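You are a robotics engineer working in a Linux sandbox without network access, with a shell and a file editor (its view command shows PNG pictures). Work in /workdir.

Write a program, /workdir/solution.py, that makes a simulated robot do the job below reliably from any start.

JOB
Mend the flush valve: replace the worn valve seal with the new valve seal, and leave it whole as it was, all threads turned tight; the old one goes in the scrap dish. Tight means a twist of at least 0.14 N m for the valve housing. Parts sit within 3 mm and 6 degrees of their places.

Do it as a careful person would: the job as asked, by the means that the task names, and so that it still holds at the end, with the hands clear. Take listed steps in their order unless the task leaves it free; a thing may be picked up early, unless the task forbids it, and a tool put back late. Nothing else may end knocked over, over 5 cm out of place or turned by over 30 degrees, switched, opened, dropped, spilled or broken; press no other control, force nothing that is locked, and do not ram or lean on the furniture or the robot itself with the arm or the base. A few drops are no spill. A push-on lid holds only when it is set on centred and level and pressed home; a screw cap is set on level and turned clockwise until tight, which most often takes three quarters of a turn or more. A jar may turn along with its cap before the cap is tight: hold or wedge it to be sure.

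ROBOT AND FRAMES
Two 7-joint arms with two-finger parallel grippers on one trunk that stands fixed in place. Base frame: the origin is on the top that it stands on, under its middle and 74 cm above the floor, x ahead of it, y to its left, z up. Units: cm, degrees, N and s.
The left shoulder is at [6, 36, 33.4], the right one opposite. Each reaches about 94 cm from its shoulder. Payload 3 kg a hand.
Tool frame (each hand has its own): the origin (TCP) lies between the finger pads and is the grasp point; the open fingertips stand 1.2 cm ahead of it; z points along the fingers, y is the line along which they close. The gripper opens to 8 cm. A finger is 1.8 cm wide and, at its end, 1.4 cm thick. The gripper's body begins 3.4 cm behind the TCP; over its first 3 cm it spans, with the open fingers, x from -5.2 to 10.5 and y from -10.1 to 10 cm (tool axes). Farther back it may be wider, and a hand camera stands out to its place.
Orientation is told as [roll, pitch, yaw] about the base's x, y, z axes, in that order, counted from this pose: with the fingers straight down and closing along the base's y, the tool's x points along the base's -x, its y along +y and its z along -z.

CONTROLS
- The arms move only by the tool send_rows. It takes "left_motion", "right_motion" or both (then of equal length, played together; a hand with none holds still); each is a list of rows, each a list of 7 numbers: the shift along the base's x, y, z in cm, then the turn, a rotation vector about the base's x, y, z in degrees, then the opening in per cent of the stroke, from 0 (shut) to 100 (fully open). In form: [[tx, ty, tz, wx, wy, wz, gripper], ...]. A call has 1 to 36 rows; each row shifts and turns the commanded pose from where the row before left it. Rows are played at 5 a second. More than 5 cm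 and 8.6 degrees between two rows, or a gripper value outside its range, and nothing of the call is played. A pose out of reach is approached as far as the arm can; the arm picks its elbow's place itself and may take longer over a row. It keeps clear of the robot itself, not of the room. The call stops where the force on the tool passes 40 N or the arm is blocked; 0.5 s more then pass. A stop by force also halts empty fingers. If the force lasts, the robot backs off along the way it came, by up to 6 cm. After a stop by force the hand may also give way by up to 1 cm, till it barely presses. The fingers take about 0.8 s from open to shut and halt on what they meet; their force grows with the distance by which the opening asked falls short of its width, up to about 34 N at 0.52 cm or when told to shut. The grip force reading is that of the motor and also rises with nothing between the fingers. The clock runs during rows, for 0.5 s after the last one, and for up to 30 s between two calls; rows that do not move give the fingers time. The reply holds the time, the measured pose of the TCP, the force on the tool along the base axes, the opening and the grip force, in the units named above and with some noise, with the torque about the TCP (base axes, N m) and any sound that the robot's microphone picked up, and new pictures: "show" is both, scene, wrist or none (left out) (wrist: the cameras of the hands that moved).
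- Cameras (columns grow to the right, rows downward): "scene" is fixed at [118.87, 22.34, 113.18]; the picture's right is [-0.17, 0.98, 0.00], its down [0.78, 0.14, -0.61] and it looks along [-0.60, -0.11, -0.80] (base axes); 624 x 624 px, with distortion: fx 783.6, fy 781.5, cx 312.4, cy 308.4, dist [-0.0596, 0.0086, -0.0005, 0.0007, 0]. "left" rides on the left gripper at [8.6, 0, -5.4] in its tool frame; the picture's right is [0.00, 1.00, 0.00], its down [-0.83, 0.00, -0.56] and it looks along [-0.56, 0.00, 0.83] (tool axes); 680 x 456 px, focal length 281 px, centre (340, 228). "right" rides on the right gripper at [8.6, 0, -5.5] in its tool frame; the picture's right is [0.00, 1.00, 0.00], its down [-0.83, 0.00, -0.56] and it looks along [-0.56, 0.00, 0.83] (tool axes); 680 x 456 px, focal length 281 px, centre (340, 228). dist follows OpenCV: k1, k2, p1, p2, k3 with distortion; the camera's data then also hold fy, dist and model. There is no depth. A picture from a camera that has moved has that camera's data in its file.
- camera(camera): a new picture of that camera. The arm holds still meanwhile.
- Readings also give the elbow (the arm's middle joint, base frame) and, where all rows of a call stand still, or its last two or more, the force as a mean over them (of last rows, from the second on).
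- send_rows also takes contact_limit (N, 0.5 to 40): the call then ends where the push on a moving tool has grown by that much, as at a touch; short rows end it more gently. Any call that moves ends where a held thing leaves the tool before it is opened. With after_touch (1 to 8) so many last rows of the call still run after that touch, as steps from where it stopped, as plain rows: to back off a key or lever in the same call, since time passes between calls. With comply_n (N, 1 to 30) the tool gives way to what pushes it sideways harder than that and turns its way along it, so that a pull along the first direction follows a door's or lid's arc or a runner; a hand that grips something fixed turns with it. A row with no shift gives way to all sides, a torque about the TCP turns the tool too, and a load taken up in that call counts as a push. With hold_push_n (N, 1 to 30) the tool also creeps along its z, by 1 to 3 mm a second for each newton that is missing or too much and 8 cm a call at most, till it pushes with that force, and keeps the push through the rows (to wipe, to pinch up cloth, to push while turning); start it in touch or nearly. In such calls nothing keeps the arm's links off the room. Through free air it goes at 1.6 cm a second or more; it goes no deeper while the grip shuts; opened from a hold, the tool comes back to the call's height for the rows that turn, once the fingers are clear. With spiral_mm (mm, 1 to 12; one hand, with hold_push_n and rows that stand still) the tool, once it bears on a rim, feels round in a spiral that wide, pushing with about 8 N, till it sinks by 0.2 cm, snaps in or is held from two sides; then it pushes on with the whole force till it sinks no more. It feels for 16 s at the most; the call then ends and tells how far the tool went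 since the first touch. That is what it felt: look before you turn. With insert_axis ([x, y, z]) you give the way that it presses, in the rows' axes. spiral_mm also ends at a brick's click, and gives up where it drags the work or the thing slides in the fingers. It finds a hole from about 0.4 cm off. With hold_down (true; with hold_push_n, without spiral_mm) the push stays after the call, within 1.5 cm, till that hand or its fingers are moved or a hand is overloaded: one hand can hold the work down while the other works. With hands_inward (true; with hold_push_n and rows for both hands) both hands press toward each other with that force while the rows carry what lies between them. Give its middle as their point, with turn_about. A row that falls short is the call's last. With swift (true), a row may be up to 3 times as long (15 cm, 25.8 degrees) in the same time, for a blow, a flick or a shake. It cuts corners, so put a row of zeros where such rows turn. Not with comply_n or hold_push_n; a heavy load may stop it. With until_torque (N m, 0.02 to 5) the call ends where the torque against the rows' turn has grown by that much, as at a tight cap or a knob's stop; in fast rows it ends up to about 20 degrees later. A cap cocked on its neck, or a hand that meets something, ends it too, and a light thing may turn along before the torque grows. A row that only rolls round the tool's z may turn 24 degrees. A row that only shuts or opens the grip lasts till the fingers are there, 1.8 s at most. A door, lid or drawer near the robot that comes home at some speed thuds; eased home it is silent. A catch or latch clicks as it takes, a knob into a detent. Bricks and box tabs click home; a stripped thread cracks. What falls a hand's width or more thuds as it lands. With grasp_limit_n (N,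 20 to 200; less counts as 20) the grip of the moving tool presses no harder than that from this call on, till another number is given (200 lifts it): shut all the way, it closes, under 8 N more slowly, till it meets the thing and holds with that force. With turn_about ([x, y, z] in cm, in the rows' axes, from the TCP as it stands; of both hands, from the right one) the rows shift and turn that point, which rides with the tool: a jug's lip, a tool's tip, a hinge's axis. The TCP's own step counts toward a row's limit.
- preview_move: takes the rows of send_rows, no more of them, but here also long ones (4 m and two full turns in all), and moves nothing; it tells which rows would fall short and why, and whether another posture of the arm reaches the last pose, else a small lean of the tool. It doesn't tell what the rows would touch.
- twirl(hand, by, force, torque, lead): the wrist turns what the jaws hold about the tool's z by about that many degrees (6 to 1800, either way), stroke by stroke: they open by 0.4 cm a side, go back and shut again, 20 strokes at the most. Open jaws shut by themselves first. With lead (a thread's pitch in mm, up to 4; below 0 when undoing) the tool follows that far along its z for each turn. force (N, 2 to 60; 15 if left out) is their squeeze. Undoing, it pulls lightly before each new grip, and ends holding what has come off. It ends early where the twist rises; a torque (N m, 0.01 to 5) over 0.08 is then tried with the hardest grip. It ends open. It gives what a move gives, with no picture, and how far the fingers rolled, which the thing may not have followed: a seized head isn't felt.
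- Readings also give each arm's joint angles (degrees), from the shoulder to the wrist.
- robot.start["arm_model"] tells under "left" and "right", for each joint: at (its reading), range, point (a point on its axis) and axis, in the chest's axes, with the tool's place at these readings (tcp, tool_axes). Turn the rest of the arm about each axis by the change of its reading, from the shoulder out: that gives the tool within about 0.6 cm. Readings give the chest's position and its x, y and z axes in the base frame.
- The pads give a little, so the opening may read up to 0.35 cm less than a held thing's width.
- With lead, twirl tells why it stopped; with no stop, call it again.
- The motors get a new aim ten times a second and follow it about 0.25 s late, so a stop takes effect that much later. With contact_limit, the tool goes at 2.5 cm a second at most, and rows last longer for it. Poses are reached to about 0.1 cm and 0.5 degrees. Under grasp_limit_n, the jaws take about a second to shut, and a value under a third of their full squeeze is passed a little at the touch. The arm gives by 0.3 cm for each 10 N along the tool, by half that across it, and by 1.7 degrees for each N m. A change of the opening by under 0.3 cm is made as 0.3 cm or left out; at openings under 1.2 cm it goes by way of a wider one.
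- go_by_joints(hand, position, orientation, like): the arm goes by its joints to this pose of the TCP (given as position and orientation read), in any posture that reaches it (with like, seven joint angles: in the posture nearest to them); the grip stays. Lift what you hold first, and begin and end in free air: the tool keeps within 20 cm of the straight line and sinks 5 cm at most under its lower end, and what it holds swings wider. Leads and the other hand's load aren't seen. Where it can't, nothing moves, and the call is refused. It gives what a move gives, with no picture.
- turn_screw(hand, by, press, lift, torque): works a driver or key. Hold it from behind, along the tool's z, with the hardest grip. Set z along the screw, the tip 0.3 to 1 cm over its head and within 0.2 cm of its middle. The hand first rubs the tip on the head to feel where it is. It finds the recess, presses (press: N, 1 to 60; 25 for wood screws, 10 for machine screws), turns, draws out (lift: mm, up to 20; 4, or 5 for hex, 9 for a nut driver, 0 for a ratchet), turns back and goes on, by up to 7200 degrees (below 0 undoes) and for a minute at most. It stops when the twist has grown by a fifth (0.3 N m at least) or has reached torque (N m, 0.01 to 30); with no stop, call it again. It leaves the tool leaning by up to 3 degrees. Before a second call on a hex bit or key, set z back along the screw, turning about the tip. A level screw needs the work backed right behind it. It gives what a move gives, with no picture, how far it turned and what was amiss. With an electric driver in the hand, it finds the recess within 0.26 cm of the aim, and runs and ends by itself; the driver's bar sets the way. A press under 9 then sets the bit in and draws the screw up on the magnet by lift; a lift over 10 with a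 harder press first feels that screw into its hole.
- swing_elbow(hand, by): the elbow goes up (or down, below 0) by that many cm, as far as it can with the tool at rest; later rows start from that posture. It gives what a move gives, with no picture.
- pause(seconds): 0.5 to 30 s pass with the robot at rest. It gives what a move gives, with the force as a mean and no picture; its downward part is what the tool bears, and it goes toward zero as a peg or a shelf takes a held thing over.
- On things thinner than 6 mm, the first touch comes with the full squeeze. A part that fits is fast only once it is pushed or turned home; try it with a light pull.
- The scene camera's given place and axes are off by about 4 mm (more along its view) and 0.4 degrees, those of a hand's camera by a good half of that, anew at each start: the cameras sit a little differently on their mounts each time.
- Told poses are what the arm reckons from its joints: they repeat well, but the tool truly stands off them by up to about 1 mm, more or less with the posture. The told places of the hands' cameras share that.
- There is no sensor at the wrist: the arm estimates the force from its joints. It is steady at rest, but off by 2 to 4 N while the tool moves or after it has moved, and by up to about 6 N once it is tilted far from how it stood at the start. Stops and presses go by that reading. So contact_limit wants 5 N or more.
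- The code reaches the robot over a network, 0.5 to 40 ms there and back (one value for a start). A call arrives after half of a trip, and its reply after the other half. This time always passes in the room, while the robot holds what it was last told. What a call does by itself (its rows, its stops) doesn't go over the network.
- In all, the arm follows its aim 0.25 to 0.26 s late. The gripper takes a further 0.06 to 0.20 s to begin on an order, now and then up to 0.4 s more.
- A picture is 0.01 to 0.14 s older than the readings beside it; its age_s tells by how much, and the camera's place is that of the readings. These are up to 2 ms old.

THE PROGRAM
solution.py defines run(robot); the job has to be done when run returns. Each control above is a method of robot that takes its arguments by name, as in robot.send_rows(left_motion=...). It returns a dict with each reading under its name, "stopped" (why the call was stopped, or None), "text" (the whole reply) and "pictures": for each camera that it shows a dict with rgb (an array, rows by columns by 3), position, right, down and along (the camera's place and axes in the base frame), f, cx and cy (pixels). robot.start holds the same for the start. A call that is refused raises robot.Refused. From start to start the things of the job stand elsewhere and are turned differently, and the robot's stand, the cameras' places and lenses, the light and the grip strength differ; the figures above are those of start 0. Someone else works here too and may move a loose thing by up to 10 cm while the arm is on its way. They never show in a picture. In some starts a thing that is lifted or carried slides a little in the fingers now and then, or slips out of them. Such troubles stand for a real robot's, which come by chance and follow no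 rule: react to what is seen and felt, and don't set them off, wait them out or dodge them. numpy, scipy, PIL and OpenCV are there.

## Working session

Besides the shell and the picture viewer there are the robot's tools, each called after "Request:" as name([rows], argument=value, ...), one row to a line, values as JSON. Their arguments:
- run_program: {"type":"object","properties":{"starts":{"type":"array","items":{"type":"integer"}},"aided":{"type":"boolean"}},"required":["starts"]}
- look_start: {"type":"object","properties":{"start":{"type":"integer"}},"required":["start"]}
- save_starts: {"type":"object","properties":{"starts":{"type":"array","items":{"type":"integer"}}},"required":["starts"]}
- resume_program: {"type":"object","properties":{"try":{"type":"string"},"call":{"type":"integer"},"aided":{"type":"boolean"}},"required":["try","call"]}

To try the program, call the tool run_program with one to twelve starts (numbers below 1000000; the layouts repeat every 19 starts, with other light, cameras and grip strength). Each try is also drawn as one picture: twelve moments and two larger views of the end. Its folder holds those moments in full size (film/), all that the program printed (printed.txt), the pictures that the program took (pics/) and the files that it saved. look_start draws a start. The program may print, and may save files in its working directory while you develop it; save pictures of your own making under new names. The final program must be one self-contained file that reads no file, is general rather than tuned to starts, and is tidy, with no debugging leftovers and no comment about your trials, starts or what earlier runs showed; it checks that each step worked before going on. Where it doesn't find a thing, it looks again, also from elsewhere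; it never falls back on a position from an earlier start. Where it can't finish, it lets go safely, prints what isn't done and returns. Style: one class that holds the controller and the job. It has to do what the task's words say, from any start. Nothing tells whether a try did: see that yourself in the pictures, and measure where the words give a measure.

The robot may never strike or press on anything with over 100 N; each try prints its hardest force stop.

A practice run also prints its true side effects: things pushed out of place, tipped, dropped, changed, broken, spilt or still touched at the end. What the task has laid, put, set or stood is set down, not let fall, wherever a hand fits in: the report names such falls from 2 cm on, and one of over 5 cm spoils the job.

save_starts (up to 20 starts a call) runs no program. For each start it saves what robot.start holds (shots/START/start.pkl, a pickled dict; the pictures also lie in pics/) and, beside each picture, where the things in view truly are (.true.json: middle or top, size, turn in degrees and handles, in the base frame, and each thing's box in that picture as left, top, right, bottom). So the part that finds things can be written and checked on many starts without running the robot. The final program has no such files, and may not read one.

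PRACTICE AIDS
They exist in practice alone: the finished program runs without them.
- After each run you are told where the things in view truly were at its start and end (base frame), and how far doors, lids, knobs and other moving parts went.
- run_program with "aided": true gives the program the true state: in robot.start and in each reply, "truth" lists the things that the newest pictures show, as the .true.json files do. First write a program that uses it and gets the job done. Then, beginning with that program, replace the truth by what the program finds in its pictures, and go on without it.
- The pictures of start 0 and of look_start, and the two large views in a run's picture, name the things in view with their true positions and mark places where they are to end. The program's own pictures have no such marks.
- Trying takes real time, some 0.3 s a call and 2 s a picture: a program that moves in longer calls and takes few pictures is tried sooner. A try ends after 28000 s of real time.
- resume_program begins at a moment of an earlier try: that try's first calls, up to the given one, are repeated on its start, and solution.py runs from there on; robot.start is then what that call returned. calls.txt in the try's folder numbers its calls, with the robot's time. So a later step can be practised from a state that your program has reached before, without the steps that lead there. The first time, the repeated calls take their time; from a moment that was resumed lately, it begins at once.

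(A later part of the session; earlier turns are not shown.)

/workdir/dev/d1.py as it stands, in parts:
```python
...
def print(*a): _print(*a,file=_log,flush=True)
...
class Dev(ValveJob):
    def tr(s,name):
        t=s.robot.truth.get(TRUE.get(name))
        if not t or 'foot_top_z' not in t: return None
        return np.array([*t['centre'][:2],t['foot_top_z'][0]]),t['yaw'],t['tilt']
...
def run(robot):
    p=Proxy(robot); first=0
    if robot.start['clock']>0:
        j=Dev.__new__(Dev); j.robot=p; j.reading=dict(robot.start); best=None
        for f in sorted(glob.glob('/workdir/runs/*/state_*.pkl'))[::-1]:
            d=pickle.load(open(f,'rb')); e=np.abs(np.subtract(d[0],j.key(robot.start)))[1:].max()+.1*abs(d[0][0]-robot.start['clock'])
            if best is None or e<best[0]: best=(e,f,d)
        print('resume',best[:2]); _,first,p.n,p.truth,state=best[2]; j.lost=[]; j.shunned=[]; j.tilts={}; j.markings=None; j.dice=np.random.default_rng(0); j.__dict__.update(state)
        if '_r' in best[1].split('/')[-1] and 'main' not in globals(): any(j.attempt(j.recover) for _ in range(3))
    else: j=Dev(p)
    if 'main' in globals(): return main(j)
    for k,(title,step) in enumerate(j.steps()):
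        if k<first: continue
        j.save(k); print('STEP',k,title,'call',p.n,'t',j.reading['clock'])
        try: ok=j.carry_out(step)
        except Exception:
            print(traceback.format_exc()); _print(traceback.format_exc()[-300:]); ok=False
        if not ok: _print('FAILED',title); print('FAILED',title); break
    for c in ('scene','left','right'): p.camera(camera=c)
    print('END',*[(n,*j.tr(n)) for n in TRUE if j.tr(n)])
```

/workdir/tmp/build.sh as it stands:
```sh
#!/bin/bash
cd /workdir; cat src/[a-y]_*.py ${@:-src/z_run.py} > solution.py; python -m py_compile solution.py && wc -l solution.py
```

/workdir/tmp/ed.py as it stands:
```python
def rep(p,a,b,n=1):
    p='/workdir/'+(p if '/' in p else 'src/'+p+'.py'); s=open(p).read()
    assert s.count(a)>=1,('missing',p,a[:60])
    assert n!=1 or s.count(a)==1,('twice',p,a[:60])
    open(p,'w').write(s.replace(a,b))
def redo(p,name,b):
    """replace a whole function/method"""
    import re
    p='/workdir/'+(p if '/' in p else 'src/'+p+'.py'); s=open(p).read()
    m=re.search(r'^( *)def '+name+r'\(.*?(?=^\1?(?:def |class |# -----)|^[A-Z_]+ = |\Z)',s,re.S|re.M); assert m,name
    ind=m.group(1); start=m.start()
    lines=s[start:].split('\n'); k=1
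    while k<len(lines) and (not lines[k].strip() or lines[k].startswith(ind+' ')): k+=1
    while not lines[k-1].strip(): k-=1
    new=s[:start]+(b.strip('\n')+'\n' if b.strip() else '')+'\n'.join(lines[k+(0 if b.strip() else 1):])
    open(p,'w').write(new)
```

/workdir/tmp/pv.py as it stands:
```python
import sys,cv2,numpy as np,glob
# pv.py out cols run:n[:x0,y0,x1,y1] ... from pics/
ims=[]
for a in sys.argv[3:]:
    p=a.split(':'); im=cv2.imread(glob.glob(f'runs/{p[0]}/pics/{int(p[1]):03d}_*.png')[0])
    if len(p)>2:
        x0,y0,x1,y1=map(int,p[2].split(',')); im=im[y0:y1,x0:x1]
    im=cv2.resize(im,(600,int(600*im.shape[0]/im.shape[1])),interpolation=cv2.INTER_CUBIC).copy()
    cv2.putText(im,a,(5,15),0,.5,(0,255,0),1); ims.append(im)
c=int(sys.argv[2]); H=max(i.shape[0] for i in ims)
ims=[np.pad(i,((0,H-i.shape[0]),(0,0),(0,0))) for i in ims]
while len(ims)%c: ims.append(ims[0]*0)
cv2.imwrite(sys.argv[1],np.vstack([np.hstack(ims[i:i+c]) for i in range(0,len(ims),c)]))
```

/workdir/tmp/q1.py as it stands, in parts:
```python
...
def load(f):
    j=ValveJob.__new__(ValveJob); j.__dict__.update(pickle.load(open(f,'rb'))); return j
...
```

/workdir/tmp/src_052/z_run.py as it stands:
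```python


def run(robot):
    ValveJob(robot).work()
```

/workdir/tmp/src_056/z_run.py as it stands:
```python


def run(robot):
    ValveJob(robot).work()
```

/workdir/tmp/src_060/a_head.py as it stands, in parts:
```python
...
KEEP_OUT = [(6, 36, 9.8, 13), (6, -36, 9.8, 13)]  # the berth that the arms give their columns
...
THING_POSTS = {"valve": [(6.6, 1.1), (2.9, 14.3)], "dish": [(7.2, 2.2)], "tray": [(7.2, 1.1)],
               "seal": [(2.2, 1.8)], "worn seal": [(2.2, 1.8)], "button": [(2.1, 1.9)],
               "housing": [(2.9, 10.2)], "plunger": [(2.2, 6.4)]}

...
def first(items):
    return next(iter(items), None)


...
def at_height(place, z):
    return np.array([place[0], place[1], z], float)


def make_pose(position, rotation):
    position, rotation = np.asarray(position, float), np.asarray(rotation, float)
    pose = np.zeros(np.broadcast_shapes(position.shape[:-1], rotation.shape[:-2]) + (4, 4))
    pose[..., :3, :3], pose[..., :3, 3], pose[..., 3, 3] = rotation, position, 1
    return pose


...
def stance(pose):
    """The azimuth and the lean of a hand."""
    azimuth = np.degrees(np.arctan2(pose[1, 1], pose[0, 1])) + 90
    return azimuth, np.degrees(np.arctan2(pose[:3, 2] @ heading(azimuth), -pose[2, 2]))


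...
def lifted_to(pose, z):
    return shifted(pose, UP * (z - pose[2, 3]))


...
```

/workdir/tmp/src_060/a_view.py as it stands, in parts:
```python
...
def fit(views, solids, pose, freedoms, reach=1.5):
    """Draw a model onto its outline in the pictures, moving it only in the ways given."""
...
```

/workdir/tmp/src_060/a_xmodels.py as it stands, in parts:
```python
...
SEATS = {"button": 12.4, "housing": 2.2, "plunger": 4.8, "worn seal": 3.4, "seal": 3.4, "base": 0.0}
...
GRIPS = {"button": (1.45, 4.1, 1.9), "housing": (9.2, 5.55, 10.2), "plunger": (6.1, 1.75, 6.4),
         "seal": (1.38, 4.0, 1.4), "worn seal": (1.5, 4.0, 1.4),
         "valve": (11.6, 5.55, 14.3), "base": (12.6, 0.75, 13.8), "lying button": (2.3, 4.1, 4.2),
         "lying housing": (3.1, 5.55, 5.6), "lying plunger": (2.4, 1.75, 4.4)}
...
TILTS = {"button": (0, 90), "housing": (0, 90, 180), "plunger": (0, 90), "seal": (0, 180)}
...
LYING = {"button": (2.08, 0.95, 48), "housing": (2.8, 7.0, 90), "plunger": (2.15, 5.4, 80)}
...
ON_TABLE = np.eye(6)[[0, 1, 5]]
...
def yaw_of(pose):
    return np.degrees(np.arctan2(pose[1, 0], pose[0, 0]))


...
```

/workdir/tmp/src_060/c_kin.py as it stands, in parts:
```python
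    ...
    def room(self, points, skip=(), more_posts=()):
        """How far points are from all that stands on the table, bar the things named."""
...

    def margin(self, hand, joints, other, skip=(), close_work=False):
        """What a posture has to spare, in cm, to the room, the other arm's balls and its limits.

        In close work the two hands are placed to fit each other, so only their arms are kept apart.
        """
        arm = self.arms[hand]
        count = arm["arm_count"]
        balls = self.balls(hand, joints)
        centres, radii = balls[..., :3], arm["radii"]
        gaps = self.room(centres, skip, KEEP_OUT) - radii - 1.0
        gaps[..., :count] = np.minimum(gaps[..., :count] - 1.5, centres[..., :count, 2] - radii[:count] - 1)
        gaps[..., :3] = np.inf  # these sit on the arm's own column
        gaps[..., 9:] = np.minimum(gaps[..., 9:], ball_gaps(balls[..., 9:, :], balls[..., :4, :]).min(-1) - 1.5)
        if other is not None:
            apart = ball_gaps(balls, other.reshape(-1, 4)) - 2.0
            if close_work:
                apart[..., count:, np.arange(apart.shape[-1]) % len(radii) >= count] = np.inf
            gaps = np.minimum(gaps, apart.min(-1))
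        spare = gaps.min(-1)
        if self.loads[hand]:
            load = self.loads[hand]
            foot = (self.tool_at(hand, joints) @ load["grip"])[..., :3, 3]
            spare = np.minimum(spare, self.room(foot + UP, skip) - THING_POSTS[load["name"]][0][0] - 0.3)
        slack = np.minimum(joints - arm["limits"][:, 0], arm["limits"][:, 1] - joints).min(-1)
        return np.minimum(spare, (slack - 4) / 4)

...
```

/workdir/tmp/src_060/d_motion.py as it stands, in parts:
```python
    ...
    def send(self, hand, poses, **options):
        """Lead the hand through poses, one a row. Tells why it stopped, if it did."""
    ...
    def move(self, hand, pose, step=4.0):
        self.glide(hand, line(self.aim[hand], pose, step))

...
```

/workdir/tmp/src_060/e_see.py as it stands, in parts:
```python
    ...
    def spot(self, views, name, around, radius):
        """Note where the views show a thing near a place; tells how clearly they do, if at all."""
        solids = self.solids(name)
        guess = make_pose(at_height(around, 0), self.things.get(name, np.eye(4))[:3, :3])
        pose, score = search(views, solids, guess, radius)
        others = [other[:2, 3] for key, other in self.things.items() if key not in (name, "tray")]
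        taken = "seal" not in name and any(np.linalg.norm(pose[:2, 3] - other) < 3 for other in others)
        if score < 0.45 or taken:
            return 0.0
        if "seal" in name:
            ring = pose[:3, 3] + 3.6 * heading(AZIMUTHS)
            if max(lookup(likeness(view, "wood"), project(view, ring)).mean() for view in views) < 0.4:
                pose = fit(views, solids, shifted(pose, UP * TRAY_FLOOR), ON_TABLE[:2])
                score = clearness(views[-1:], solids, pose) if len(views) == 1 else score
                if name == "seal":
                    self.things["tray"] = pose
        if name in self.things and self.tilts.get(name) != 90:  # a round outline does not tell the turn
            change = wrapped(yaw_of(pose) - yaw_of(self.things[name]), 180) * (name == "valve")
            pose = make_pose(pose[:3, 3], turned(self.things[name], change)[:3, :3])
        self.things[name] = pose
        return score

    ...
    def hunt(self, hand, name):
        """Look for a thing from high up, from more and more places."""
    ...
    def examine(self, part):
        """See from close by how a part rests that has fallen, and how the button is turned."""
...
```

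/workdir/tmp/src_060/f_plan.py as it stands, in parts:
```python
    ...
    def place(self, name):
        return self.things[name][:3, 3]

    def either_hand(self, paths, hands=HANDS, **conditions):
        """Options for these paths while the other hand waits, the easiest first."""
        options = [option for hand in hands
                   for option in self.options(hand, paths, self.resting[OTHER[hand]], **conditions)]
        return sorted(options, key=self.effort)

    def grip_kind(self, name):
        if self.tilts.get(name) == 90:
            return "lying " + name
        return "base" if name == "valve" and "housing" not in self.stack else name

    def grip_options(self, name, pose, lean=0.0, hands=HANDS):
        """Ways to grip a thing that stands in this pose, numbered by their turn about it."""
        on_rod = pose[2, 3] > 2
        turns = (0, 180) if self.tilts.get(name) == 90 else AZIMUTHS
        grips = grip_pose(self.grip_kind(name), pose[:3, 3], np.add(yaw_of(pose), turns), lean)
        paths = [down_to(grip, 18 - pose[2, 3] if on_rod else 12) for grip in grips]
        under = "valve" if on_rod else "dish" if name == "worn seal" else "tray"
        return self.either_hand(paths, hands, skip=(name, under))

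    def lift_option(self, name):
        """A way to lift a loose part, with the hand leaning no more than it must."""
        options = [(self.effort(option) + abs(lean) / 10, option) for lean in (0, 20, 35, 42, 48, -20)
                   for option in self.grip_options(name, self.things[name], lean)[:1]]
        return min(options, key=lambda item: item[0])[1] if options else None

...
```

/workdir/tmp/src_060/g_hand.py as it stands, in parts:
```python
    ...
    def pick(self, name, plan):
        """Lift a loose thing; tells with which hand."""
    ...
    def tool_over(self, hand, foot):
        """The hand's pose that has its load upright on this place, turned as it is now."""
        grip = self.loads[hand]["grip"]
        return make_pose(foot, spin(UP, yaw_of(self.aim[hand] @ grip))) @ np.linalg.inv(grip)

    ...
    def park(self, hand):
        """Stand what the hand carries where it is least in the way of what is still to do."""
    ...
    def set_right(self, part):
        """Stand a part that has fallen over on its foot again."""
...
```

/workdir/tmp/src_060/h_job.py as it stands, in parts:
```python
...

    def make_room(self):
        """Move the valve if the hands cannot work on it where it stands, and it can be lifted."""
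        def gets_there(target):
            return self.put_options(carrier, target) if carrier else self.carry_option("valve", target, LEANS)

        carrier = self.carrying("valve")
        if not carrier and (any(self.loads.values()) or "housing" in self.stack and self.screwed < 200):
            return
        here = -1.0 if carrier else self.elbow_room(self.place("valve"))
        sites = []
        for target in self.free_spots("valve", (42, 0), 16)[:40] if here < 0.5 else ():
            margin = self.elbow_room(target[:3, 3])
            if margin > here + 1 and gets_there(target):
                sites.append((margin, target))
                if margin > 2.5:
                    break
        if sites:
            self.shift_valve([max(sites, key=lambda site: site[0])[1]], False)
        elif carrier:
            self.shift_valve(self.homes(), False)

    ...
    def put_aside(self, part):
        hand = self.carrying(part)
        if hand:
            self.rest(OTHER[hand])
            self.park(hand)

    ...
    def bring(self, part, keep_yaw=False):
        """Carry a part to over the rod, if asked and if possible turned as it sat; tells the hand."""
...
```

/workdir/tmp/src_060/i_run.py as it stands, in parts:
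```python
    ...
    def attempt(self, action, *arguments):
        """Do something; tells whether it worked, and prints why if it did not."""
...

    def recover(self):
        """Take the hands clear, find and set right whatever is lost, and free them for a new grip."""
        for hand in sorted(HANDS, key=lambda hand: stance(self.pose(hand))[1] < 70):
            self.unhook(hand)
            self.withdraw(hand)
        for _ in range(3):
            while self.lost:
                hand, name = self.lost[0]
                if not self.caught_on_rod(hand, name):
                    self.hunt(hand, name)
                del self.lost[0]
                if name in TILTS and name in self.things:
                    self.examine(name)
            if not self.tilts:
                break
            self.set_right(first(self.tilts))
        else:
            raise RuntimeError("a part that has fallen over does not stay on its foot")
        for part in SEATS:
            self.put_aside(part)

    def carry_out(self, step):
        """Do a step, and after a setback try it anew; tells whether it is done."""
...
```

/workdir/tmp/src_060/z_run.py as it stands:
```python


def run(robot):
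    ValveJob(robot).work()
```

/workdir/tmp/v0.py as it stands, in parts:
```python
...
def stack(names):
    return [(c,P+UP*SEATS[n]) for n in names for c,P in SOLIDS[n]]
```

```bash
cd /workdir; cmp solution.py tmp/final_060.py; python tmp/seq.py 060_start113 | tail -c 330; echo; sed -n 1,66p src/a_xmodels.py; sed -n '/^def search/,/^def /p;/^def fit/,/^def /p' src/a_view.py; cat dev/x2.py
```

```text
 -14 27 / 3 | 218 42 -9 29 / -176 | 221 42 -9 22 / -177 | 227 42 -9 16 / -177 | 231 51 3 24 / 180 | 238 51 3 24 / 180 | 241 50 -16 31 / 30 | 244 42 -2 32 / -170 | 248 42 -2 27 / -170 | 287 53 26 23 / 141 | 288 53 26 23 / 141 | 296 54 26 24 / 141 | 299 13 -5 22 / 15 | 302 13 -5 13 / 15 | 307 13 -5 10 / 15 | 314 50 -3 43 / 105 | 



# Colours as tints: their middle and how far they spread.
COLOURS = {"wood": ((0.0, 0.0, -0.2), (0.07, 0.09, 1.5)),
           "blue": ((-0.55, -0.66, -0.8), (0.33, 0.3, 1.5)),
           "red": ((0.95, -0.16, -0.5), (0.52, 0.35, 1.5)),
           "yellow": ((0.05, 0.85, -0.1), (0.3, 0.5, 1.5)),
           "brown": ((0.12, 0.07, -0.85), (0.11, 0.22, 0.8)),
           "pale": ((-0.18, -0.33, 0.0), (0.16, 0.18, 0.9)),
           "slate": ((-0.22, -0.37, -0.9), (0.17, 0.2, 0.8)),
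           "black": ((-0.19, -0.33, -1.3), (0.22, 0.28, 0.9))}
OUTLINE_POINTS = 90
# The things as convex solids, top first, each with its foot at the origin.
SOLIDS = {"button": [("pale", body((2.08, 0), (2.08, 1.7), (1.9, 1.9)))],
          "housing": [("blue", body((2.8, -0.1), (2.8, 9.5), (2.1, 10.2)))],
          "plunger": [(None, body((0.9, 3), (0.9, 6.4))), ("yellow", body((2.17, 0.55), (2.17, 2.95))),
                      (None, body((2.05, 0), (2.05, 0.5)))],
          "seal": [("red", body((2.22, 0), (2.22, 0.45), (1.92, 1.4)))],
          "worn seal": [("brown", body((2.22, 0), (2.22, 0.45), (1.92, 1.4)))],
          "base": [(None, body((0.4, 3.4), (0.4, 13.8))), (None, body((3.1, 1.1), (3.1, 2.2), (2.5, 3.4))),
                   ("slate", body((1.66, 0.3), (1.66, 1.05), stretch=(4.1, 2.5)))],
          "dish": [("black", body((1.5, 0), (1.5, 2.2), stretch=(3.85, 3.85)))]}
BUTTON_RING = [("plain", body((1.69, 1.9)))]  # the circle that is printed on the button
# Heights of the parts' feet in the whole valve, top part first, and of the tip of its rod.
SEATS = {"button": 12.4, "housing": 2.2, "plunger": 4.8, "worn seal": 3.4, "seal": 3.4, "base": 0.0}
ROD_TIP = 13.8
TRAY_FLOOR = 0.4
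THREAD = 720.0  # degrees from where the housing catches to where it is tight
THREAD_RISE = 0.6  # how much higher it sits before that turn
STROKE = 96.0
# How things are held: height of the grip over the foot, their width, and their own height.
GRIPS = {"button": (1.45, 4.1, 1.9), "housing": (9.2, 5.55, 10.2), "plunger": (6.1, 1.75, 6.4),
         "seal": (1.38, 4.0, 1.4), "worn seal": (1.5, 4.0, 1.4),
         "valve": (11.6, 5.55, 14.3), "base": (12.6, 0.75, 13.8), "lying button": (2.3, 4.1, 4.2),
         "lying housing": (3.1, 5.55, 5.6), "lying plunger": (2.4, 1.75, 4.4)}
# The tilts at which a part that has fallen can be told from its outline.
TILTS = {"button": (0, 90), "housing": (0, 90, 180), "plunger": (0, 90), "seal": (0, 180)}
# Parts on their side: the height of their axis, how far from their foot they are gripped,
# and how far the hand leans to stand them up.
LYING = {"button": (2.08, 0.95, 48), "housing": (2.8, 7.0, 90), "plunger": (2.15, 5.4, 80)}
LEANS = (0, 15, 30, 45, 60)  # those at which the whole valve may be gripped
ON_TABLE = np.eye(6)[[0, 1, 5]]
IN_HAND = np.eye(6)[:3]


def grip_pose(name, foot, azimuth, lean=0.0):
    """Where the hand grips a thing that stands at this place."""
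    short = 0.3 * np.sin(np.radians(lean))
    return hand_pose(foot + UP * GRIPS[name][0] - short * heading(azimuth), azimuth, lean)


def tipped(part, tilt):
    """The pose of a part that lies on its side (90) or on its head (180), seen from its place."""
    foot = (-LYING[part][1], 0, LYING[part][0]) if tilt == 90 else UP * GRIPS[part][2]
    return make_pose(foot, spin(SIDEWAYS, tilt))


def markings(view, pose):
    """A square picture, from straight above, of the dark print on a standing button."""
    x, y = np.meshgrid(*[np.linspace(-2, 2, 101)] * 2)
    centred = fit([view], BUTTON_RING, pose, ON_TABLE[:2], 0.5)
    face = placed(centred, np.stack([x, y, np.full_like(x, GRIPS["button"][2])], -1))
    light = lookup(view["tint"][..., 2], project(view, face)).astype(np.float32)
    narrow = cv2.getStructuringElement(cv2.MORPH_ELLIPSE, (25, 25))  # shadows are wider than this
    return cv2.morphologyEx(light, cv2.MORPH_BLACKHAT, narrow) * (np.hypot(x, y) < 1.48)

def fit(views, solids, pose, freedoms, reach=1.5):
    """Draw a model onto its outline in the pictures, moving it only in the ways given."""
    nudges = small_motion(0.01 * np.asarray(freedoms, float))
    steps = np.linspace(-2, 2, 21)
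    middles = (steps[1:] + steps[:-1]) / 2
    for span in np.append(np.geomspace(reach, 0.1, 7), [0.1] * 3):
        system, pull = np.eye(len(nudges)) * 0.3, np.zeros(len(nudges))
        for view in views:
            scale = view["f"] / np.linalg.norm(pose[:3, 3] - view["camera"][:3, 3])
            radius = max(span * scale, 1.6)
            for colour, points, normals in outlines(view, solids, pose):
                pixels = project(view, placed(pose, points))
                across = pixels[:, None] + radius * steps[:, None] * normals[:, None]
                drops = np.maximum(-np.diff(lookup(likeness(view, colour), across, np.nan)), 0)
                drops = np.nan_to_num(drops) * np.exp(-middles ** 2 / 2)
                weights = drops.sum(1)
                offsets = radius * (drops @ middles) / (weights + 1e-6)
                rates = np.array([((project(view, placed(pose @ nudge, points)) - pixels) * normals).sum(1)
                                  for nudge in nudges]) / 0.01
                system += (rates * weights ** 2 / radius ** 2) @ rates.T
                pull += (rates * weights ** 2 / radius ** 2) @ offsets
        pose = pose @ small_motion(np.linalg.solve(system, pull) @ freedoms)
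    return pose


def match(view, solids, pose):
def search(views, solids, guess, radius):
    """The pose in which a model on the table best shows within a radius of a guess, and how well."""
    offsets = np.arange(-radius, radius + 0.1, 0.8)
    grid = guess[:3, 3] + box(offsets, offsets, (0,))
    shares = np.zeros((len(views), len(grid)))
    coloured = [(colour, corners) for colour, corners in solids if colour]
    for (share, view), (colour, corners) in itertools.product(zip(shares, views), coloured):
        middle = (corners.min(0) + corners.max(0)) / 2
        inner = middle + (corners[::7] - middle) * (0.5, 0.5, 0.7)
        image = likeness(view, colour) * (view["hidden"] == 0)
        share += lookup(image, project(view, grid[:, None] + inner)).mean(1) / len(coloured)
    scores = np.sort(shares, 0)[-2:].mean(0).reshape(len(offsets), -1)
    scores = ndimage.gaussian_filter(scores, 1.2) - 0.8 * ndimage.gaussian_filter(scores, 8)
    peaks = np.flatnonzero((scores == ndimage.maximum_filter(scores, 5)) & (scores > 0.5 * scores.max()))
    angular = any(np.ptp(np.hypot(*corners[:36, :2].T)) > 0.1 for _, corners in solids)
    freedoms, middle = ON_TABLE[:2 + angular], at_height(middle, 0)
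    turns = spin(UP, np.arange(8 if np.linalg.norm(middle) > 0.3 else 1 + 3 * angular) * 45)
    turns = make_pose(middle - turns @ middle, turns)
    seeds = [(views[-2:], guess)]
    for peak in peaks[np.argsort(-scores.ravel()[peaks])][:5]:
        best = [views[i] for i in np.argsort(-shares[:, peak])[:2]]
        seeds += [(best, shifted(turn, grid[peak])) for turn in turns]
    for _ in range(1 + 2 * (len(turns) == 8)):  # the ends of a thing on its side are hard to tell apart
        fits = [(best, fit(best, solids, pose, freedoms)) for best, pose in seeds]
        best, pose = max(fits, key=lambda found: clearness(found[0], solids, found[1]))
        seeds = [(best, pose @ turn) for turn in turns]
    pose = fit(best, solids, pose, freedoms, 0.7)
    return pose, clearness(best, solids, pose)

class X(Dev):
    PLAN={2:('housing',lambda z:z>7),3:('plunger',lambda z:z>9),7:('plunger',lambda z:z<13.1),8:('housing',lambda z:z<8),10:('button',lambda z:z<13.5)}
    def slip(s,h,rise):
        print('STAGED SLIP',s.step); s.opening[h]=100; Dev.send(s,h,s.aim[h][None].repeat(3,0)); Dev.send(s,h,line(s.aim[h],shifted(s.aim[h],UP*rise),1)); s.jaws(h,0)
    def nudge(s,h,rise,step=.25):
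        if s.step==1 and rise==4.5 and 1 not in s.did:
            s.did.add(1); super().nudge(h,1.2,step); return s.slip(h,3.3)
        return super().nudge(h,rise,step)
    def send(s,h,poses,**o):
        l=s.loads[h]
        if l and s.step in s.PLAN and s.step not in s.did and l['name']==s.PLAN[s.step][0] and 'valve' in s.things:
            for k,p in enumerate(poses):
                f=(p@l['grip'])[:3,3]
                if np.linalg.norm(f[:2]-s.place('valve')[:2])<1 and s.PLAN[s.step][1](f[2]):
                    s.did.add(s.step); super().send(h,poses[:k+1],**o); s.slip(h,3)
        return super().send(h,poses,**o)
def main(j):
    j.__class__=X; j.did=set()
    for k,(title,step) in enumerate(j.steps()):
        if k<getattr(j,'step',0): continue
        j.save(k); print('STEP',k,title,'call',j.robot.n,'t',j.reading['clock'])
        try: ok=j.carry_out(step)
        except Exception: print(traceback.format_exc()); ok=False
        if not ok: _print('FAILED',title); print('FAILED',title); break
    for c in ('scene','left','right'): j.robot.camera(camera=c)
    print('END',*[(n,*j.tr(n)) for n in TRUE if j.tr(n)])
```

```bash
cd /workdir && python tmp/pv.py tmp/a.png 2 060_start113:314 060_start113:314:260,150,420,290; sed -n '/^def body/,/^def /p' src/a_*.py | head -14; ls runs/05*/state_6.pkl runs/04*/state_6.pkl; grep "STEP" runs/058_start111/log.txt
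```

```text
def body(*rings, stretch=(0.0, 0.0)):
    """The corners of a round body from its rings (radius, height), stretched to a rounded box."""
    around = heading(np.arange(5.0, 360.0, 10.0))
    return np.concatenate([radius * around + np.sign(around) * (*stretch, 0) + z * UP for radius, z in rings])


def box(xs, ys, zs):
runs/046_start54/state_6.pkl
runs/047_start41/state_6.pkl
runs/049_start62/state_6.pkl
runs/049_start65/state_6.pkl
runs/049_start75/state_6.pkl
runs/051_start79/state_6.pkl
runs/058_start108/state_6.pkl
runs/058_start110/state_6.pkl
runs/058_start111/state_6.pkl
STEP 0 look over the table call 0 t 0.0
STEP 1 pull the button off call 26 t 37.9
STEP 2 unscrew the housing call 63 t 105.7
STEP 3 lift the plunger off call 164 t 243.9
STEP 4 pull the worn seal off call 185 t 274.3
STEP 5 lay the worn seal in the scrap dish call 227 t 360.7
STEP 6 put the new seal on call 239 t 377.4
STEP 7 push the seal home with the plunger call 295 t 452.0
STEP 8 set the housing on call 324 t 491.2
STEP 9 turn the housing tight call 352 t 537.0
STEP 10 press the button on call 452 t 677.7
STEP 11 stand the valve back in its place call 480 t 715.8
STEP 12 take the hands clear call 480 t 715.8
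```

View /workdir/tmp/a.png

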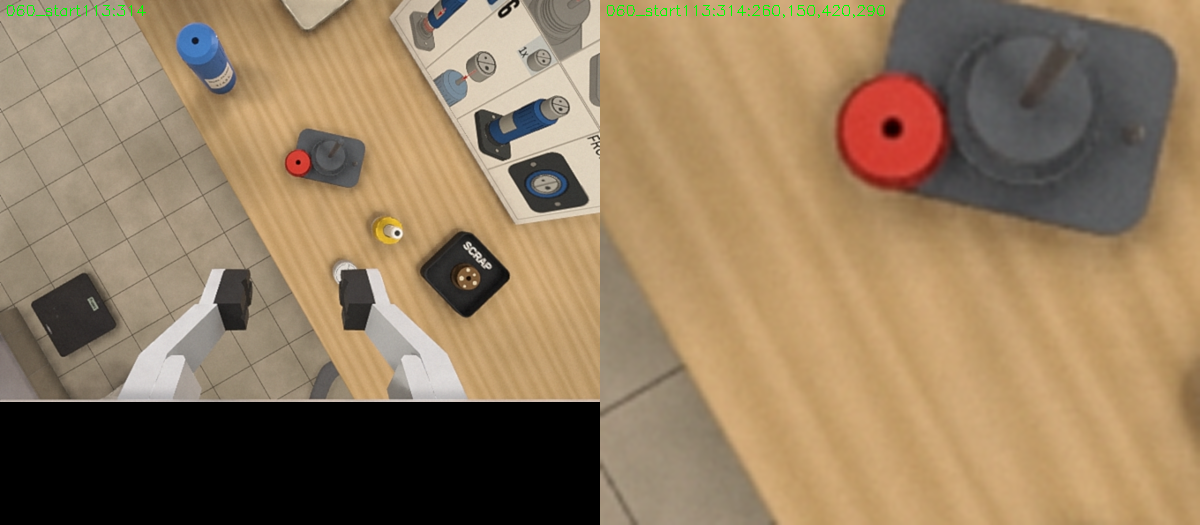

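```bash
cd /workdir && python - <<'EOF'
import sys; sys.path.insert(0,'tmp')
from ed import *
rep('a_head','''"housing": [(2.9, 10.2)], "plunger": [(2.2, 6.4)]}''','''"housing": [(2.9, 10.2)], "plunger": [(2.2, 6.4)], "base": [(2.9, 3.4), (0.5, 13.8)]}''')
rep('a_xmodels','''TRAY_FLOOR = 0.4
''','''TRAY_FLOOR = 0.4
PLATE = np.array([5.75, 4.15, 1.1])  # half the length and width of the valve's plate, and its top
''')
rep('c_kin','''    def margin(self, hand, joints, other, skip=(), close_work=False):''','''    def margin(self, hand, joints, other, skip=(), close_work=False, posts=()):''')
rep('c_kin','''self.room(centres, skip, KEEP_OUT)''','''self.room(centres, skip, (*KEEP_OUT, *posts))''')
rep('f_plan','''        under = "valve" if on_rod else "dish" if name == "worn seal" else "tray"
        return self.either_hand(paths, hands, skip=(name, under))
''','''        if name != "valve" and not on_rod and np.linalg.norm(pose[:3, 3] - self.place("valve")) < 9:
            return self.options_by_valve(name, pose[2, 3], paths, hands)
        under = "valve" if on_rod else "dish" if name == "worn seal" else "tray"
        return self.either_hand(paths, hands, skip=(name, under))

    def options_by_valve(self, name, floor, paths, hands):
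        """Those for a part that lies on the valve's plate, or beside it with room for the fingertips."""
        def fingers_fit(grip):
            reach = (GRIPS[self.grip_kind(name)][1] / 2 + 1.8) * grip[:3, 1]
            return all(self.floor_at(name, grip[:3, 3] + side * reach, 0.8) < floor + 0.5 for side in (-1, 1))

        posts = [(*self.place("valve")[:2], radius, height + top)
                 for part, height in self.stack.items() for radius, top in THING_POSTS[part]]
        options = self.either_hand(paths, hands, skip=(name, "valve", "tray"), posts=posts)
        return [option for option in options if fingers_fit(option["path"][-1])]
''')
rep('f_plan','''    def either_hand(''','''    def floor_at(self, name, place, rim=0.0):
        """The height at which a loose part rests at a place: on the table, or on the valve's plate."""
        if name not in SEATS or "valve" not in self.things:
            return 0.0
        on_valve = np.linalg.inv(self.things["valve"]) @ [*place[:2], 0, 1]
        return PLATE[2] * (abs(on_valve[:2]) < PLATE[:2] + rim).all()

    def either_hand(''')
rep('e_see','''        guess = make_pose(at_height(around, 0), self.things.get(name, np.eye(4))[:3, :3])
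''','''        guess = make_pose(at_height(around, self.floor_at(name, around)), self.things.get(name, np.eye(4))[:3, :3])
''')
rep('e_see','''        if "seal" in name:
            ring''','''        floor = self.floor_at(name, pose[:3, 3])
        if floor != guess[2, 3]:
            pose = fit(views, solids, lifted_to(pose, floor), ON_TABLE[:2])
        if "seal" in name and not self.floor_at(name, pose[:3, 3], 2.5):
            ring''')
EOF
awk 'length>120' src/*.py
cat > tmp/q3.py <<'EOF'
exec(open('tmp/q1.py').read().split("if __name__")[0])
for run in sys.argv[1:]:
  j=load(f'runs/{run}/full_6.pkl'); j.shunned=[]; V=j.things['valve']; print(run,V[:2,3],round(yaw_of(V)))
  for x,y in ((5.3,0),(4.4,3),(-5.3,0),(-4.4,-3),(-4.4,3),(4.4,-3),(0,5.4),(0,-5.4),(0,6.4),(0,-6.4),(3,6.4),(-3,-6.4),(8,0),(-8,0),(7,4),(-7,-4),(0,8),(0,-8)):
    p=(V@[x,y,0,1])[:3]; p[2]=j.floor_at('seal',p); j.things['seal']=make_pose(p,np.eye(3))
    o=j.lift_option('seal'); print((x,y,p[2]),o and (o['hand'],np.round(stance(o['path'][0])).tolist(),round(float(o['margin']),1)))
EOF
python tmp/q3.py 058_start111 058_start108 | sed 's/np.float64//'
```

```text
058_start111 [ 50.  -15.3] 54
(5.3, 0, (1.1)) ('left', [75.0, -20.0], 0.1)
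(4.4, 3, (1.1)) None
(-5.3, 0, (1.1)) ('right', [255.0, -20.0], 0.1)
(-4.4, -3, (1.1)) ('right', [255.0, -20.0], 0.1)
(-4.4, 3, (1.1)) ('right', [225.0, -20.0], 0.2)
(4.4, -3, (1.1)) ('left', [45.0, -20.0], 0.2)
(0, 5.4, (0.0)) None
(0, -5.4, (0.0)) ('right', [-30.0, -20.0], 0.1)
(0, 6.4, (0.0)) None
(0, -6.4, (0.0)) ('right', [-45.0, -20.0], 1.1)
(3, 6.4, (0.0)) None
(-3, -6.4, (0.0)) ('right', [150.0, 0.0], 0.8)
(8, 0, (0.0)) ('left', [75.0, 0.0], 0.8)
(-8, 0, (0.0)) ('right', [255.0, 0.0], 0.8)
(7, 4, (0.0)) ('right', [-60.0, 0.0], 0.5)
(-7, -4, (0.0)) ('right', [240.0, 0.0], 1.0)
(0, 8, (0.0)) ('right', [-0.0, 20.0], 0.2)
(0, -8, (0.0)) ('right', [180.0, 0.0], 1.2)
058_start108 [44.1  1.4] 66
(5.3, 0, (1.1)) ('left', [90.0, -20.0], 0.2)
(4.4, 3, (1.1)) ('left', [75.0, -20.0], 0.2)
(-5.3, 0, (1.1)) ('left', [240.0, -20.0], 0.0)
(-4.4, -3, (1.1)) ('right', [-60.0, -20.0], 0.2)
(-4.4, 3, (1.1)) ('right', [210.0, -20.0], 0.0)
(4.4, -3, (1.1)) ('left', [45.0, -20.0], 0.0)
(0, 5.4, (0.0)) None
(0, -5.4, (0.0)) ('right', [-30.0, -20.0], 0.1)
(0, 6.4, (0.0)) None
(0, -6.4, (0.0)) ('right', [-30.0, -20.0], 0.8)
(3, 6.4, (0.0)) ('right', [-15.0, 0.0], 0.6)
(-3, -6.4, (0.0)) ('left', [165.0, 0.0], 0.5)
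(8, 0, (0.0)) ('left', [45.0, 0.0], 0.8)
(-8, 0, (0.0)) ('left', [225.0, 0.0], 0.8)
(7, 4, (0.0)) ('left', [240.0, 0.0], 0.1)
(-7, -4, (0.0)) ('left', [135.0, 0.0], 0.9)
(0, 8, (0.0)) ('right', [-60.0, 0.0], 1.2)
(0, -8, (0.0)) ('left', [195.0, 0.0], 0.6)
```

```bash
cd /workdir && cat > tmp/q4.py <<'EOF'
exec(open('tmp/q1.py').read().split("if __name__")[0])
for run in sys.argv[1:]:
  j=load(f'runs/{run}/full_6.pkl'); j.shunned=[]; V=j.things['valve']; print(run,V[:2,3],round(yaw_of(V)),{k:v[:2,3] for k,v in j.things.items()})
  for x,y in ((5.3,0),(4.4,3),(-5.3,0),(-4.4,-3),(0,5.4),(0,-5.4),(0,6.4),(3,6.4)):
    p=(V@[x,y,0,1])[:3]; p[2]=j.floor_at('seal',p); j.things['seal']=make_pose(p,np.eye(3))
    print((x,y),{l:max((round(float(o['margin']),1) for o in j.grip_options('seal',j.things['seal'],l)),default='-') for l in (-28,-20,-10,0,20,35,48,55,62)})
EOF
sed -i 's/\[:2\], radius, height + top)/[:2], radius - 0.7, height + top)/' src/f_plan.py
python tmp/q4.py 058_start111 058_start108 049_start62| sed 's/np.float64//'
```

```text
058_start111 [ 50.  -15.3] 54 {'valve': array([ 50. , -15.3]), 'tray': array([ 39.6, -35.1]), 'seal': array([ 39.6, -35.1]), 'dish': array([46.7, 24.7]), 'button': array([63. , -0.2]), 'housing': array([62.9, 13.4]), 'plunger': array([51. ,  1.5]), 'worn seal': array([47.3, 25.1])}
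(5.3, 0) {-28: 0.1, -20: 0.7, -10: '-', 0: 0.0, 20: 0.1, 35: 0.2, 48: 0.0, 55: '-', 62: 0.0}
(4.4, 3) {-28: 0.5, -20: 0.5, -10: 0.3, 0: 0.0, 20: 0.5, 35: 0.1, 48: '-', 55: '-', 62: '-'}
(-5.3, 0) {-28: 1.5, -20: 0.9, -10: 0.1, 0: 0.0, 20: 0.1, 35: 0.2, 48: 1.3, 55: 2.4, 62: 2.4}
(-4.4, -3) {-28: 1.8, -20: 0.8, -10: 0.3, 0: 0.0, 20: 0.5, 35: 0.1, 48: 1.3, 55: 2.6, 62: 2.7}
(0, 5.4) {-28: '-', -20: '-', -10: '-', 0: '-', 20: '-', 35: '-', 48: '-', 55: '-', 62: '-'}
(0, -5.4) {-28: 1.8, -20: 0.8, -10: '-', 0: '-', 20: '-', 35: '-', 48: 1.3, 55: 2.4, 62: 2.5}
(0, 6.4) {-28: 0.4, -20: '-', -10: '-', 0: 0.3, 20: '-', 35: '-', 48: '-', 55: '-', 62: '-'}
(3, 6.4) {-28: '-', -20: '-', -10: '-', 0: '-', 20: '-', 35: '-', 48: '-', 55: '-', 62: '-'}
058_start108 [44.1  1.4] 66 {'valve': array([44.1,  1.4]), 'tray': array([ 11.4, -17.6]), 'seal': array([ 11.4, -17.6]), 'dish': array([54.5, 16.7]), 'button': array([ 32.3, -19.4]), 'housing': array([62.9,  0.2]), 'plunger': array([-12.1,  15. ]), 'worn seal': array([55.6, 17.3])}
(5.3, 0) {-28: '-', -20: 0.2, -10: 0.1, 0: 0.0, 20: 0.1, 35: '-', 48: '-', 55: '-', 62: '-'}
(4.4, 3) {-28: 1.5, -20: 0.9, -10: '-', 0: 0.0, 20: 0.2, 35: '-', 48: '-', 55: '-', 62: '-'}
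(-5.3, 0) {-28: 1.7, -20: 0.9, -10: 0.1, 0: 0.0, 20: 0.1, 35: 0.2, 48: 1.2, 55: 2.2, 62: 2.2}
(-4.4, -3) {-28: 1.8, -20: 0.9, -10: 0.1, 0: 0.0, 20: 0.2, 35: 0.3, 48: 1.3, 55: 2.4, 62: 2.5}
(0, 5.4) {-28: '-', -20: '-', -10: '-', 0: '-', 20: '-', 35: '-', 48: '-', 55: '-', 62: '-'}
(0, -5.4) {-28: 1.1, -20: 0.8, -10: '-', 0: '-', 20: '-', 35: '-', 48: '-', 55: '-', 62: '-'}
(0, 6.4) {-28: '-', -20: '-', -10: '-', 0: 0.3, 20: '-', 35: '-', 48: '-', 55: '-', 62: '-'}
(3, 6.4) {-28: '-', -20: '-', -10: '-', 0: 1.3, 20: '-', 35: '-', 48: '-', 55: '-', 62: '-'}
049_start62 [ 35.8 -34.8] -141 {'tray': array([19.9, 40.4]), 'seal': array([19.9, 40.4]), 'dish': array([ 18. , -19.9]), 'valve': array([ 35.8, -34.8]), 'button': array([ 54.2, -25.5]), 'housing': array([ 64.5, -15. ]), 'plunger': array([ 33.1, -21.1]), 'worn seal': array([ 18.4, -19.1])}
(5.3, 0) {-28: 0.4, -20: 0.6, -10: '-', 0: 0.0, 20: '-', 35: '-', 48: 0.7, 55: 0.3, 62: 0.3}
(4.4, 3) {-28: 1.3, -20: 0.8, -10: 0.3, 0: '-', 20: 0.5, 35: 0.1, 48: 1.3, 55: 1.7, 62: 2.6}
(-5.3, 0) {-28: 0.1, -20: 0.9, -10: 0.1, 0: 0.0, 20: 0.1, 35: '-', 48: 1.1, 55: 1.4, 62: 1.1}
(-4.4, -3) {-28: '-', -20: 0.1, -10: '-', 0: 0.0, 20: '-', 35: '-', 48: '-', 55: '-', 62: '-'}
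(0, 5.4) {-28: 1.8, -20: 0.8, -10: '-', 0: '-', 20: '-', 35: '-', 48: 1.3, 55: 2.4, 62: 2.5}
(0, -5.4) {-28: '-', -20: '-', -10: '-', 0: '-', 20: '-', 35: '-', 48: '-', 55: '-', 62: '-'}
(0, 6.4) {-28: 2.8, -20: 1.9, -10: 0.9, 0: '-', 20: '-', 35: 0.5, 48: 2.3, 55: 3.2, 62: 3.2}
(3, 6.4) {-28: 2.9, -20: 2.5, -10: 1.6, 0: 0.5, 20: 0.9, 35: 1.5, 48: 3.0, 55: 4.1, 62: 4.1}
```

```bash
cd /workdir && python - <<'EOF'
import sys; sys.path.insert(0,'tmp')
from ed import *
rep('f_plan','''        """Those for a part that lies on the valve's plate, or beside it with room for the fingertips."""
''','''        """Those for a part on the valve's plate, or beside it with room for the fingertips.

        The valve's place is well known, so the hand may come closer to it than to other things.
        """
''')
EOF
cat > dev/p4.py <<'EOF'
def main(j):
    j.step=6
    for off in ((4.2,0),(-4.2,1),(0,-4.5),(3.8,-2.5),(-1,4.8)):
        box_={}
        def get(): box_['h']=j.bring('seal')
        print('STEP get'); ok=j.carry_out(get)
        V=np.linalg.inv(j.things['valve'])
        _print('brought',ok,j.reading['clock'])
        if not ok: return
        h=box_['h']; p=(j.things['valve']@[*off,15.2,1])[:3]
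        j.move(h,j.tool_over(h,at_height(p,18)),1); j.move(h,j.tool_over(h,p),1)
        j.opening[h]=100; j.send(h,j.aim[h][None].repeat(6,0)); j.attempt(j.lose,h,'seal')
        j.robot.camera(camera='scene'); j.robot.camera(camera=h); t=j.tr('seal'); _print('dropped',off,(V@[*t[0],1])[:3],t[2]); print('STEP dropped',off,(V@[*t[0],1])[:3],t[2])
        _print('recover',[j.attempt(j.recover) for _ in range(1)],j.tilts,j.things.get('seal',np.eye(4))[:3,3],j.tr('seal'))
    _print('fit',j.carry_out(j.fit_seal),j.tr('seal'),j.tr('valve'))
EOF
tmp/build.sh dev/d1.py dev/p4.py
```

```text
2027 solution.py
```

Request:
resume_program(try="058_start111", call=239, aided=true)

```text
start 111: the program ran to its end; ended at 426 s after 39 calls; force stops 0; side effects: none; picture: runs/061_start111/film.png
truly, at the start (base frame, cm): valve base middle [49.8, -15.3, 6.9], turned 46.0 degrees; new valve seal middle [39.6, -35.1, 1.1], turned 62.0 degrees; valve housing middle [49.8, -15.3, 7.3], turned 46.0 degrees; flush button middle [49.8, -15.3, 13.4], turned 46.0 degrees; scrap dish top [46.8, 24.8, 0.4], turned -105.0 degrees; scrap dish middle [46.8, 24.8, 1.1], turned 75.0 degrees; spares tray middle [39.6, -35.1, 0.6], turned 62.0 degrees
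truly, at the end (base frame, cm): valve base middle [50.1, -15.5, 6.9], turned 63.0 degrees; new valve seal middle [49.3, -1.1, 2.3], turned 96.0 degrees; valve plunger middle [50.9, 1.6, 3.2], turned 55.0 degrees; valve float middle [50.9, 1.7, 1.8], turned 49.0 degrees; valve housing middle [62.9, 13.3, 5.1], turned 179.0 degrees; flush button middle [63.0, -0.3, 1.0], turned 60.0 degrees; worn valve seal middle [47.4, 25.2, 1.1], turned 24.0 degrees; scrap dish top [47.1, 24.7, 0.4], turned -105.0 degrees; valve leaflet middle [22.7, 5.3, 13.3], turned 97.0 degrees
brought True 400.6
dropped (4.2, 0) [12.35  7.24 -0.6 ] 64
recover [False] {} [49.29 -0.33  0.  ] (array([49.3, -1.1, -0.6]), 96.0, 64)
brought False 426.1
```

```bash
cd /workdir && cp tmp/final_060.py solution.py; d=$(ls -d runs/*_start111 | tail -1); echo $d; grep -v "^   \." $d/log.txt | cut -c1-170 | head -150
```

```text
runs/061_start111
resume (np.float64(0.010000000000002274), '/workdir/runs/058_start111/state_6.pkl')
STEP get
  spot#244 seal 2 [ 39.51 -35.06   0.4 ] 0.0 err [-0.09  0.04  0.  ] yaw 62.0 tilt 0
  spot#247 seal 2 [ 39.42 -35.05   0.4 ] 0.0 err [-0.18  0.05  0.  ] yaw 62.0 tilt 0
  learn#252 seal [ 39.47 -35.02   0.4 ] up [ 0. -0.] err [-0.13  0.08  0.  ] yaw 0 61.0 tilt 0
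  check#256 seal [ 49.93 -15.31  17.96] up [0. 0.] err [-0.17 -0.01  0.06] yaw 24 85.0 tilt 0
  spot#256 valve 2 [ 50.05 -15.39   0.  ] 62.6 err [-0.05  0.11  0.  ] yaw 63.0 tilt 0
Setback: the right hand has lost the seal
STEP dropped (4.2, 0) [12.35  7.24 -0.6 ] 64
  spot#265 seal 23 [49.29 -0.33  0.  ] 0.0 err [-0.01  0.77  0.6 ] yaw 96.0 tilt 64
  spot#265 seal 23 [49.3  -0.67  0.  ] 0.0 err [0.   0.43 0.6 ] yaw 96.0 tilt 64
  spot#265 seal 23 [49.29 -0.33  0.  ] 0.0 err [-0.01  0.77  0.6 ] yaw 96.0 tilt 64
  spot#268 seal 2 NOT FOUND (array([49.3, -1.1, -0.6]), 96.0, 64)
  spot#268 seal 14 NOT FOUND (array([49.3, -1.1, -0.6]), 96.0, 64)
Setback: the seal is not where it was
STEP get
  spot#271 seal 2 NOT FOUND (array([49.3, -1.1, -0.6]), 96.0, 64)
  spot#271 seal 14 NOT FOUND (array([49.3, -1.1, -0.6]), 96.0, 64)
Setback: the seal is not where it was
  spot#275 seal 23 [49.58 -0.4   0.  ] 0.0 err [0.28 0.7  0.6 ] yaw 96.0 tilt 64
  spot#275 seal 23 [49.61 -0.26  0.  ] 0.0 err [0.31 0.84 0.6 ] yaw 96.0 tilt 64
  spot#275 seal 23 [49.58 -0.4   0.  ] 0.0 err [0.28 0.7  0.6 ] yaw 96.0 tilt 64
Setback: no hand gets to work at the seal
  spot#278 seal 23 [49.61 -0.37  0.  ] 0.0 err [0.31 0.73 0.6 ] yaw 96.0 tilt 64
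  spot#278 seal 23 [49.63 -0.25  0.  ] 0.0 err [0.33 0.85 0.6 ] yaw 96.0 tilt 64
  spot#278 seal 23 [49.61 -0.37  0.  ] 0.0 err [0.31 0.73 0.6 ] yaw 96.0 tilt 64
Setback: no hand gets to work at the seal
Setback: no hand gets to work at the seal
Setback: no hand gets to work at the seal
Setback: no hand gets to work at the seal
Setback: no hand gets to work at the seal
Setback: no hand gets to work at the seal
Setback: no hand gets to work at the seal
Setback: no hand gets to work at the seal
Setback: no hand gets to work at the seal
Setback: no hand gets to work at the seal
```

```bash
cd /workdir && python - <<'EOF'
import sys; sys.path.insert(0,'tmp')
from ed import *
rep('h_job','''    def make_room(self):
''','''    def make_room(self, in_the_way=False):
''')
rep('h_job','''        here = -1.0 if carrier else self.elbow_room''','''        here = -1.0 if carrier or in_the_way else self.elbow_room''')
rep('i_run','''    def recover(self):''','''    def clear_round(self, hand, part):
        """Take away what a fallen part leans on, or what leaves no way to it, and look for it anew."""
        gap, neighbour = min((np.linalg.norm((self.place(name) - self.place(part))[:2]), name)
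                             for name in self.things if name in ("valve", *LYING) and name != part)
        if gap < 4.5 and neighbour != "valve" or gap < 11 and self.lift_option(part) is None:
            if neighbour == "valve":
                self.make_room(in_the_way=True)
            else:
                self.park(self.pick(neighbour, lambda: self.lift_option(neighbour)))
            self.hunt(hand, part)

    def recover(self):''')
rep('i_run','''                if name in TILTS and name in self.things:
                    self.examine(name)
            if not self.tilts:
                break
            self.set_right(first(self.tilts))
        else:
            raise RuntimeError("a part that has fallen over does not stay on its foot")
        for part in SEATS:
            self.put_aside(part)
''','''                if name in SEATS and name in self.things:
                    self.clear_round(hand, name)
                    if name in TILTS:
                        self.examine(name)
            for part in SEATS:
                if part not in self.tilts:
                    self.put_aside(part)
            if not self.tilts:
                return
            self.set_right(first(self.tilts))
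        raise RuntimeError("a part that has fallen over does not stay on its foot")
''')
EOF
ls runs/061_start111/state*; sed -n 258,266p runs/061_start111/calls.txt
python - <<'EOF'
s=open('/workdir/dev/p4.py').read()
s=s.replace("    for off in ((4.2,0),(-4.2,1),(0,-4.5),(3.8,-2.5),(-1,4.8)):","    _print('recover',any(j.attempt(j.recover) for _ in range(3)),j.tilts,j.tr('seal'),j.tr('plunger'))\n    for off in ((-4.2,1),(0,-4.5),(3.8,-2.5)):")
s=s.replace("[j.attempt(j.recover) for _ in range(1)]","any(j.attempt(j.recover) for _ in range(3))")
open('/workdir/dev/p4.py','w').write(s)
EOF
awk 'length>120' src/*.py; tmp/build.sh dev/d1.py dev/p4.py
```

```text
runs/061_start111/state_6_r261.pkl
runs/061_start111/state_6_r271.pkl
runs/061_start111/state_6_r275.pkl
runs/061_start111/state_6_r278.pkl
258 403.8 s send_rows
259 406.2 s send_rows
260 406.2 s camera
261 406.3 s camera
262 407.4 s send_rows
263 410.6 s send_rows
264 410.7 s preview_move
265 410.7 s camera
266 417.8 s send_rows
2041 solution.py
```

Request:
resume_program(try="061_start111", call=261, aided=true)

```text
start 111: the program ran to its end; ended at 514 s after 89 calls; force stops 0; side effects: none; picture: runs/062_start111/film.png
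truly, at the start (base frame, cm): valve base middle [49.8, -15.3, 6.9], turned 46.0 degrees; new valve seal middle [39.6, -35.1, 1.1], turned 62.0 degrees; valve housing middle [49.8, -15.3, 7.3], turned 46.0 degrees; flush button middle [49.8, -15.3, 13.4], turned 46.0 degrees; scrap dish top [46.8, 24.8, 0.4], turned -105.0 degrees; scrap dish middle [46.8, 24.8, 1.1], turned 75.0 degrees; spares tray middle [39.6, -35.1, 0.6], turned 62.0 degrees
truly, at the end (base frame, cm): valve base middle [50.1, -15.5, 6.9], turned 63.0 degrees; new valve seal middle [49.3, -1.1, 2.3], turned 96.0 degrees; valve plunger middle [50.9, 1.6, 3.2], turned 55.0 degrees; valve float middle [50.9, 1.7, 1.8], turned 49.0 degrees; valve housing middle [62.9, 13.3, 5.1], turned 179.0 degrees; flush button middle [63.0, -0.3, 1.0], turned 60.0 degrees; worn valve seal middle [47.4, 25.2, 1.1], turned 24.0 degrees; scrap dish top [47.1, 24.7, 0.4], turned -105.0 degrees; valve leaflet middle [22.7, 5.3, 13.3], turned 97.0 degrees
recover False {} (array([49.3, -1.1, -0.6]), 96.0, 64) (array([50.9,  1.6,  0. ]), 55.0, 0)
brought False 513.8
```

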